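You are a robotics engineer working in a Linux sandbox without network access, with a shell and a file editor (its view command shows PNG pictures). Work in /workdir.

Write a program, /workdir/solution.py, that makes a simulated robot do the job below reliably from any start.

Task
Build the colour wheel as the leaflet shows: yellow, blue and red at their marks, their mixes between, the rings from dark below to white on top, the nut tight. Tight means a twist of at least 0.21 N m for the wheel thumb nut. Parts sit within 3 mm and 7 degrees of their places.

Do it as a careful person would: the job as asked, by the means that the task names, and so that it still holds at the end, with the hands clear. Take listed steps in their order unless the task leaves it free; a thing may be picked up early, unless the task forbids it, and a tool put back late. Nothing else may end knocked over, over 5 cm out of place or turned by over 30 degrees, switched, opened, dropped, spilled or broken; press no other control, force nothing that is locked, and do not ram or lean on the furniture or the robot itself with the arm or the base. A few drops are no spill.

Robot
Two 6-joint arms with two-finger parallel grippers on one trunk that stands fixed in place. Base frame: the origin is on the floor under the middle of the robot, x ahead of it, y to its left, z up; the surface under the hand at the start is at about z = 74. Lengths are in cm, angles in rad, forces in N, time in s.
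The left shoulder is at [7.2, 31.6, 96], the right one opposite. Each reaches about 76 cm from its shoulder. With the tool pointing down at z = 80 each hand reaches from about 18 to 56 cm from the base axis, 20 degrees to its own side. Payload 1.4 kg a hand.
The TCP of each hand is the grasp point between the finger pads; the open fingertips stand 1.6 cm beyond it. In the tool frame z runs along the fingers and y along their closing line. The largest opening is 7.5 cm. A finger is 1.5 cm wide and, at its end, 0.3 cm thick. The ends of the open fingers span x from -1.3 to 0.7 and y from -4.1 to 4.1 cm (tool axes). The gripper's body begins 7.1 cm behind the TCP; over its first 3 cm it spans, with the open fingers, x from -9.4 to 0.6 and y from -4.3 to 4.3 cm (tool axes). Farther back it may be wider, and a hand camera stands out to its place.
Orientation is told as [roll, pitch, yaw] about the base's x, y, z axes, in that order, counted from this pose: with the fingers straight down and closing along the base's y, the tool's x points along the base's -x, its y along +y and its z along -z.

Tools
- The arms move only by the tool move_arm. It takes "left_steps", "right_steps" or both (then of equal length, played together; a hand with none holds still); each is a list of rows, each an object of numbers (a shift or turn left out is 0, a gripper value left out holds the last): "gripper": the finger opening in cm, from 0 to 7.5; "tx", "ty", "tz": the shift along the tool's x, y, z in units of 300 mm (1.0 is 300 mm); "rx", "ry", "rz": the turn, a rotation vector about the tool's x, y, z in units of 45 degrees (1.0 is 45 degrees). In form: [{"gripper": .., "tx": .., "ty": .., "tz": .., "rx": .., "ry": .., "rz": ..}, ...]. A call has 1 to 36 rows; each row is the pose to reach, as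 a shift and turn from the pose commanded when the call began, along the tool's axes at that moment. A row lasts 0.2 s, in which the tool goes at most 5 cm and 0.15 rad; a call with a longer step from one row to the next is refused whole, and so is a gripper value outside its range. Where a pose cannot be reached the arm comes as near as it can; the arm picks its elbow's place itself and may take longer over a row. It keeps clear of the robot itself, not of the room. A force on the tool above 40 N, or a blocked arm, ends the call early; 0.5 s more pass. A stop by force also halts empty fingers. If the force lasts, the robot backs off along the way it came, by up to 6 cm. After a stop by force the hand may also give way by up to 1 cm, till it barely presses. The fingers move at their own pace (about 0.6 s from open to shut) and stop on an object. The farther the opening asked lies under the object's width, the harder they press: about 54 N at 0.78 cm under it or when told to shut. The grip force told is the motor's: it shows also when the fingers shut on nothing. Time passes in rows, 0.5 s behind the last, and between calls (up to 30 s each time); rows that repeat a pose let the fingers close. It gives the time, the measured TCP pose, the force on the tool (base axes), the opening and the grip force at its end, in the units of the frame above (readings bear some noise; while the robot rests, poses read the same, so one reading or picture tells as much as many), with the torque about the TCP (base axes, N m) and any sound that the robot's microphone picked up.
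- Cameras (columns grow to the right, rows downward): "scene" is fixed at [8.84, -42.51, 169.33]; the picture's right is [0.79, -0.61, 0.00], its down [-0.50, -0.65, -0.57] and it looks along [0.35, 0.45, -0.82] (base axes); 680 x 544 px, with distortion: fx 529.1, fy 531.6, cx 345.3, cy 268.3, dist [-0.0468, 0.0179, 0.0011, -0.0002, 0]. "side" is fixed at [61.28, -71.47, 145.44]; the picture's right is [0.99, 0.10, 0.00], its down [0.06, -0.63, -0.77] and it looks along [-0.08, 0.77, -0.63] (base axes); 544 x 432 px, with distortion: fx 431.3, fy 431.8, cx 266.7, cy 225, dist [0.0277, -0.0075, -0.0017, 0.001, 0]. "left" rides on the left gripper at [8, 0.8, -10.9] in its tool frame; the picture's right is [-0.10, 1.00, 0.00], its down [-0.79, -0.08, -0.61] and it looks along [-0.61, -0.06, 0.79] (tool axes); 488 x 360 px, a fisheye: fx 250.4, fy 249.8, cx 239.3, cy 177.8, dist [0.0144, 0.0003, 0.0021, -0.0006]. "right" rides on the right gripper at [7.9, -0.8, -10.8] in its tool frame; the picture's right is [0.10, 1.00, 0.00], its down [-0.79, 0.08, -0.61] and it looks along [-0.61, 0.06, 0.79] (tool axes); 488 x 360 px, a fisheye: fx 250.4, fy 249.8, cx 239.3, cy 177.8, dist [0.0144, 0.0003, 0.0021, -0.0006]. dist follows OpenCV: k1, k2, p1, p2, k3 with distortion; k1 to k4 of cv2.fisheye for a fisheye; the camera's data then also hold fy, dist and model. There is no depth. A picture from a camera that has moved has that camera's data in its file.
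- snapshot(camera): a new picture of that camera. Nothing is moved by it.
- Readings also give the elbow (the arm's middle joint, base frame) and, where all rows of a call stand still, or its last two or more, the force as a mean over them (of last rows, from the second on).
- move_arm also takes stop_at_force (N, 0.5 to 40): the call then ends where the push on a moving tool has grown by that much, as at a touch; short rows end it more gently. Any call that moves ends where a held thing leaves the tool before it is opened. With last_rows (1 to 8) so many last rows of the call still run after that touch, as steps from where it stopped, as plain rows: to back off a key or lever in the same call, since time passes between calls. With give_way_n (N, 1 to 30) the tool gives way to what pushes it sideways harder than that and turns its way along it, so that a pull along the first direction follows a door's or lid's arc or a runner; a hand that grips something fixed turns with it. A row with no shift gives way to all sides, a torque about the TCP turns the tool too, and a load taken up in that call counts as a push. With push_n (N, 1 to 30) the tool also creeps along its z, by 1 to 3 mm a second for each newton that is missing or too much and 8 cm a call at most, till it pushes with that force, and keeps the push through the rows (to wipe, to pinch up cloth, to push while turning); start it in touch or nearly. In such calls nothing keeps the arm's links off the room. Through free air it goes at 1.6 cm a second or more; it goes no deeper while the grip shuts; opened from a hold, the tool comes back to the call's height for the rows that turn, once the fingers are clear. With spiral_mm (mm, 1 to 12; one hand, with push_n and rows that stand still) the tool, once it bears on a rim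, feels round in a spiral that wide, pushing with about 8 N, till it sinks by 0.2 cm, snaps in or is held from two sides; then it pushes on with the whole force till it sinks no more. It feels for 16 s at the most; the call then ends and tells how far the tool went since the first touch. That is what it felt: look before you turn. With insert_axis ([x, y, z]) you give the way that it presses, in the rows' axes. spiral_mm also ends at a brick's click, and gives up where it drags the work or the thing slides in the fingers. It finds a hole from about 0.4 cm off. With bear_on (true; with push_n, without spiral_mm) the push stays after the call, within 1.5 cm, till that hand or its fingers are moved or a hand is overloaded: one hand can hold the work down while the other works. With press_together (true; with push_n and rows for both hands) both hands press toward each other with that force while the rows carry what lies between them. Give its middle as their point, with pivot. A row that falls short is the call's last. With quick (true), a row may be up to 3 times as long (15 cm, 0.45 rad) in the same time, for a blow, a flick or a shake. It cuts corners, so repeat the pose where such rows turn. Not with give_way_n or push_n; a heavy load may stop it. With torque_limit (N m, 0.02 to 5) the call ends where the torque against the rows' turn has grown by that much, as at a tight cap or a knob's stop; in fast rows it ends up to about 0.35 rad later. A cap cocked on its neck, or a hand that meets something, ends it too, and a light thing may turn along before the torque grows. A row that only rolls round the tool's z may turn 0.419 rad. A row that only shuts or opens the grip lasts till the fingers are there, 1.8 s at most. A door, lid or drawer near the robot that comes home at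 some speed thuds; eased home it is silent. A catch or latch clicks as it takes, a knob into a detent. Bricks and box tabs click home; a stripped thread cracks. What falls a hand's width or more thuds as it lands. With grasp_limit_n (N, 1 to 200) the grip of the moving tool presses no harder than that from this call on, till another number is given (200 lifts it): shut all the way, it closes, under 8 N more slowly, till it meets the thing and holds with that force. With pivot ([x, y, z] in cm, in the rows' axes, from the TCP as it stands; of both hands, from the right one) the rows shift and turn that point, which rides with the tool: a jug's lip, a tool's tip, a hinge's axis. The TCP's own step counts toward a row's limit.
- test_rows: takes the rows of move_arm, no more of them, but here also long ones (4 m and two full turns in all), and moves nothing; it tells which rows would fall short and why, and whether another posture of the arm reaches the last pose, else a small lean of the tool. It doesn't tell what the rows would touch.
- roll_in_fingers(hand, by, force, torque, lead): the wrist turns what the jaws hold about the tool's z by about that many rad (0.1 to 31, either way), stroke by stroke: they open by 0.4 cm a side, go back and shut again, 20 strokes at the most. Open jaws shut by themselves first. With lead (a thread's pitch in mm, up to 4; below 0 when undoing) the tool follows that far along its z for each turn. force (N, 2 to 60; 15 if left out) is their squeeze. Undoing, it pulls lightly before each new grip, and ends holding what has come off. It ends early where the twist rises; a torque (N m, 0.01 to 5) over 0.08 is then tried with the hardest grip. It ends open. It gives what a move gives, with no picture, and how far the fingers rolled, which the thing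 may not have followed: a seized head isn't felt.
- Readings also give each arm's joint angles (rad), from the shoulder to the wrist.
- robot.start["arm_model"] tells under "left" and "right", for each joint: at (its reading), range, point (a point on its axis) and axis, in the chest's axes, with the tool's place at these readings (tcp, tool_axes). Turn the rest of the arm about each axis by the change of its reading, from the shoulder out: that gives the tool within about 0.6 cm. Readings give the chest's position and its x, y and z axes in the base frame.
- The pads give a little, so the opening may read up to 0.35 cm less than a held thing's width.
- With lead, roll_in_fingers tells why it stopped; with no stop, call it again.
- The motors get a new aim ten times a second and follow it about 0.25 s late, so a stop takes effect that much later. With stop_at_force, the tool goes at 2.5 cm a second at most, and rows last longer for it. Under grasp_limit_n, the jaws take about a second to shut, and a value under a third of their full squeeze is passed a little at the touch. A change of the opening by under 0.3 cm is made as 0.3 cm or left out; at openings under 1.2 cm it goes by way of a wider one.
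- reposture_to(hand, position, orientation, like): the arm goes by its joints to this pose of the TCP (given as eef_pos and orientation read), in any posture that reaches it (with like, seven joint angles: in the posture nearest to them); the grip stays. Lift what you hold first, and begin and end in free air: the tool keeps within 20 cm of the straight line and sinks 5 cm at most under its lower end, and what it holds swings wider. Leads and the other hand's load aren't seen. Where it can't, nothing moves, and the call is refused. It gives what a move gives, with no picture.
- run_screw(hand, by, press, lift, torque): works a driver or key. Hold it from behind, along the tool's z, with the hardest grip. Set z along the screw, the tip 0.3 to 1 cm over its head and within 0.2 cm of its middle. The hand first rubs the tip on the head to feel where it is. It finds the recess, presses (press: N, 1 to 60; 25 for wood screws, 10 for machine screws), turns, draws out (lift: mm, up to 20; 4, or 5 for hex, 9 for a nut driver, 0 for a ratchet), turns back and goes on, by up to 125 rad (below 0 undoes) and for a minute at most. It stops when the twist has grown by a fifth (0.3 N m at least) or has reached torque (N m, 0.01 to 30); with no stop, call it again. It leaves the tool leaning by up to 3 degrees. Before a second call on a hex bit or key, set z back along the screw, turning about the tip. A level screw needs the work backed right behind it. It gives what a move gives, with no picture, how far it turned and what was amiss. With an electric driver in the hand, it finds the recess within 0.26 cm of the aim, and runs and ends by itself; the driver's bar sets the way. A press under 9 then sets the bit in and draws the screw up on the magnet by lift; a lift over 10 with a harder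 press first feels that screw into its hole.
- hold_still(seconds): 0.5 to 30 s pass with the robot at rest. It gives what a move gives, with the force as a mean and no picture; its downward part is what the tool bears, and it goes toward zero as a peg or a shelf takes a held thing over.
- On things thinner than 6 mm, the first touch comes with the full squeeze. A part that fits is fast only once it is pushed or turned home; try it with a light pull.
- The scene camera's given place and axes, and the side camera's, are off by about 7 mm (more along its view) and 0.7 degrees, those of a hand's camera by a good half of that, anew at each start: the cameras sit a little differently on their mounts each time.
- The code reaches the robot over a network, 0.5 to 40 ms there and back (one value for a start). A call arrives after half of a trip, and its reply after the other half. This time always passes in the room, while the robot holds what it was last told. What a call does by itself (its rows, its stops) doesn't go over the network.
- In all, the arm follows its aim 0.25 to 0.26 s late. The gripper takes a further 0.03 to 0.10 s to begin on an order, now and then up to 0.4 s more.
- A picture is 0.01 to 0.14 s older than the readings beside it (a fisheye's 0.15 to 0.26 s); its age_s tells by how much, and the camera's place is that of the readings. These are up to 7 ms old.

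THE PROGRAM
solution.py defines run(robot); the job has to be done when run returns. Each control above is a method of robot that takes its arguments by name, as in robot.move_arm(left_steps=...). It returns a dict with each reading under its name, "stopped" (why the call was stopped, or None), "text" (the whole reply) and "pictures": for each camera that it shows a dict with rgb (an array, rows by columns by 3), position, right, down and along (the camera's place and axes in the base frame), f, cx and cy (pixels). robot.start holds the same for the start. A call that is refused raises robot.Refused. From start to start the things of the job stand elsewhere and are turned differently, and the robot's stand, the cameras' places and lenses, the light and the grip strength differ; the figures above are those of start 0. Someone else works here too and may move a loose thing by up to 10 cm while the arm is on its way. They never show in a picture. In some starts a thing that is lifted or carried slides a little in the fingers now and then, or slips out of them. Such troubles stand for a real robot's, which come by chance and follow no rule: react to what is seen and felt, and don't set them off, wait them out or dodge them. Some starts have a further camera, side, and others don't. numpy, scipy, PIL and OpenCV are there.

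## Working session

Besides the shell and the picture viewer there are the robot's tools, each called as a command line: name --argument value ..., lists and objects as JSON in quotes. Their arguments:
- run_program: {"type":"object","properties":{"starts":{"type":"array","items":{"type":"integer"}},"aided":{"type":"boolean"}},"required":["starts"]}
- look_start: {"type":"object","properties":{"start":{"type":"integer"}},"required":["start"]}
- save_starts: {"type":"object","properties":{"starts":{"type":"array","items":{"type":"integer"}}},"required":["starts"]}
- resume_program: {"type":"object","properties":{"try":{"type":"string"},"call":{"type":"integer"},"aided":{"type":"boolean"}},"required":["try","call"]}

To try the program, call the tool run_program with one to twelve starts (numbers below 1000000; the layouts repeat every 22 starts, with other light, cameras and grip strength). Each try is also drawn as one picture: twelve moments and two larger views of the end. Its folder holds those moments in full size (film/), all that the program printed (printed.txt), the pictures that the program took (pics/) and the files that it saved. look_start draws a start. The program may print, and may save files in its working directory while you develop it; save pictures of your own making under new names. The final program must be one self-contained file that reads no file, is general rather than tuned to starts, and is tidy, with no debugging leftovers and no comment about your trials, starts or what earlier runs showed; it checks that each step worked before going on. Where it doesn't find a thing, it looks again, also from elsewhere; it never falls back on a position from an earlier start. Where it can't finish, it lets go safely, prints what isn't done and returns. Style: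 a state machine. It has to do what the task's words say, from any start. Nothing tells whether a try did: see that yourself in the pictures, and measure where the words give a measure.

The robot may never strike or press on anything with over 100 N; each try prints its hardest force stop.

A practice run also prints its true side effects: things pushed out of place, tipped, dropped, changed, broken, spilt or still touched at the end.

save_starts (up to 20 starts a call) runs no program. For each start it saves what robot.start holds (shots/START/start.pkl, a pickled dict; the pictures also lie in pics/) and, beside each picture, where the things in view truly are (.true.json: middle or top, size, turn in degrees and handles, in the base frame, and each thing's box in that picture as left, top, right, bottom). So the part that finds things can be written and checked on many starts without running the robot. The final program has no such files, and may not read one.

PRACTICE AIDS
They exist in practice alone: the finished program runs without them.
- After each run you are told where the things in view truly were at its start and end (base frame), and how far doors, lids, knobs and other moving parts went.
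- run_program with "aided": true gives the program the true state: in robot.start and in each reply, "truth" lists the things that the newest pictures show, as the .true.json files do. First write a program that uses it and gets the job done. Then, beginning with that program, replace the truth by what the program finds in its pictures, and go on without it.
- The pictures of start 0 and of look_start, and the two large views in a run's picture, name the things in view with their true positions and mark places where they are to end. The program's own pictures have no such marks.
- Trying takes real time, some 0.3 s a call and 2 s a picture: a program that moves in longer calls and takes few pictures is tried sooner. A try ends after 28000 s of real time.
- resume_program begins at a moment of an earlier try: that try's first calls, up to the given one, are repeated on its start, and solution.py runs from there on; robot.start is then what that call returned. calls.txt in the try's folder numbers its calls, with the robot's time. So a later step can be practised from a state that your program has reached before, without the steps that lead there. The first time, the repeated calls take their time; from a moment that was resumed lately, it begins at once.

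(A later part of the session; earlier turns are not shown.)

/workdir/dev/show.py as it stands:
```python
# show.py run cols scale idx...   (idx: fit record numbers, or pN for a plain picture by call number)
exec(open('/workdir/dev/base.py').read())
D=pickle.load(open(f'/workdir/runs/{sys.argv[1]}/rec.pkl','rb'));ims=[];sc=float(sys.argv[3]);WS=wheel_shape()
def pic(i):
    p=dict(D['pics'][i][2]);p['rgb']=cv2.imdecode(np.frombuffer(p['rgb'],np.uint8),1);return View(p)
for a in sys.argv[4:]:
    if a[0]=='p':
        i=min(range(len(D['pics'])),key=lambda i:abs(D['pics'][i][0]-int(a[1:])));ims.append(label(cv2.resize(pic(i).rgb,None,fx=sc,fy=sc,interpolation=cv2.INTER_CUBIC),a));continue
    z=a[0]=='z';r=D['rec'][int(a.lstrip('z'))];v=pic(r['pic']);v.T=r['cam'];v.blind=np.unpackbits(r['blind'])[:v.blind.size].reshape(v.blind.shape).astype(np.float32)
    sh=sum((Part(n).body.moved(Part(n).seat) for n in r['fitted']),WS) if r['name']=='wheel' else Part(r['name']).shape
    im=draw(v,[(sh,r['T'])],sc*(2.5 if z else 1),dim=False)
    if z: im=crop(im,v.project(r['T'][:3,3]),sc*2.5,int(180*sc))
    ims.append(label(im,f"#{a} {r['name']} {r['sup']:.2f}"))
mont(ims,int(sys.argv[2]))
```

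resume_program --try "011_start1" --call 469

```text
start 1: the program ran to its end; ended at 1982 s after 325 calls; force stops 0; side effects: none; picture: runs/019_start1/film.png
truly, at the start (base frame, cm): wheel base middle [54.0, 1.0, 80.8], turned -90.0 degrees; yellow colour block middle [53.5, 29.6, 76.1], turned -130.0 degrees; lime colour block middle [45.1, -30.2, 76.1], turned 57.0 degrees; green colour block middle [38.3, 18.7, 75.8], turned 171.0 degrees; teal colour block middle [52.9, -19.0, 76.1], turned -99.0 degrees; blue colour block middle [48.6, 43.6, 76.1], turned 93.0 degrees; indigo colour block middle [39.6, -44.8, 74.9], turned 72.0 degrees; violet colour block middle [66.6, 21.7, 76.1], turned -47.0 degrees; magenta colour block middle [69.7, -42.9, 75.9], turned -124.0 degrees; red colour block middle [38.7, -17.2, 75.8], turned -164.0 degrees; vermilion colour block middle [67.5, 32.5, 76.1], turned -86.0 degrees; orange colour block middle [60.7, -25.9, 76.1], turned -94.0 degrees; amber colour block middle [36.9, 30.0, 75.5], turned -47.0 degrees; black tone ring middle [62.0, -19.0, 76.0], turned -90.0 degrees; umber tone ring middle [53.0, 21.0, 76.0], turned -90.0 degrees; ochre tone ring middle [51.9, -45.3, 74.8], turned 55.0 degrees
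truly, at the end (base frame, cm): wheel base middle [51.5, 1.5, 80.8], turned -74.0 degrees; yellow colour block middle [60.0, 3.9, 77.9], turned -74.0 degrees; lime colour block middle [59.4, -0.5, 77.9], turned -105.0 degrees; green colour block middle [57.6, -4.4, 77.9], turned -135.0 degrees; teal colour block middle [53.7, -6.3, 77.9], turned -165.0 degrees; blue colour block middle [49.3, -7.0, 77.9], turned 166.0 degrees; indigo colour block middle [45.8, -4.3, 77.9], turned 135.0 degrees; violet colour block middle [43.3, -0.8, 77.9], turned 105.0 degrees; magenta colour block middle [69.5, -43.2, 75.8], turned -122.0 degrees; red colour block middle [45.2, 7.7, 77.9], turned 45.0 degrees; vermilion colour block middle [67.1, 32.4, 76.1], turned -86.0 degrees; orange colour block middle [53.6, 9.7, 77.9], turned -14.0 degrees; amber colour block middle [57.2, 7.3, 77.9], turned -44.0 degrees; black tone ring middle [51.5, 1.5, 77.8], turned -60.0 degrees; umber tone ring middle [51.6, 1.5, 79.4], turned -120.0 degrees; ochre tone ring middle [51.6, 1.5, 81.0], turned 160.0 degrees
```

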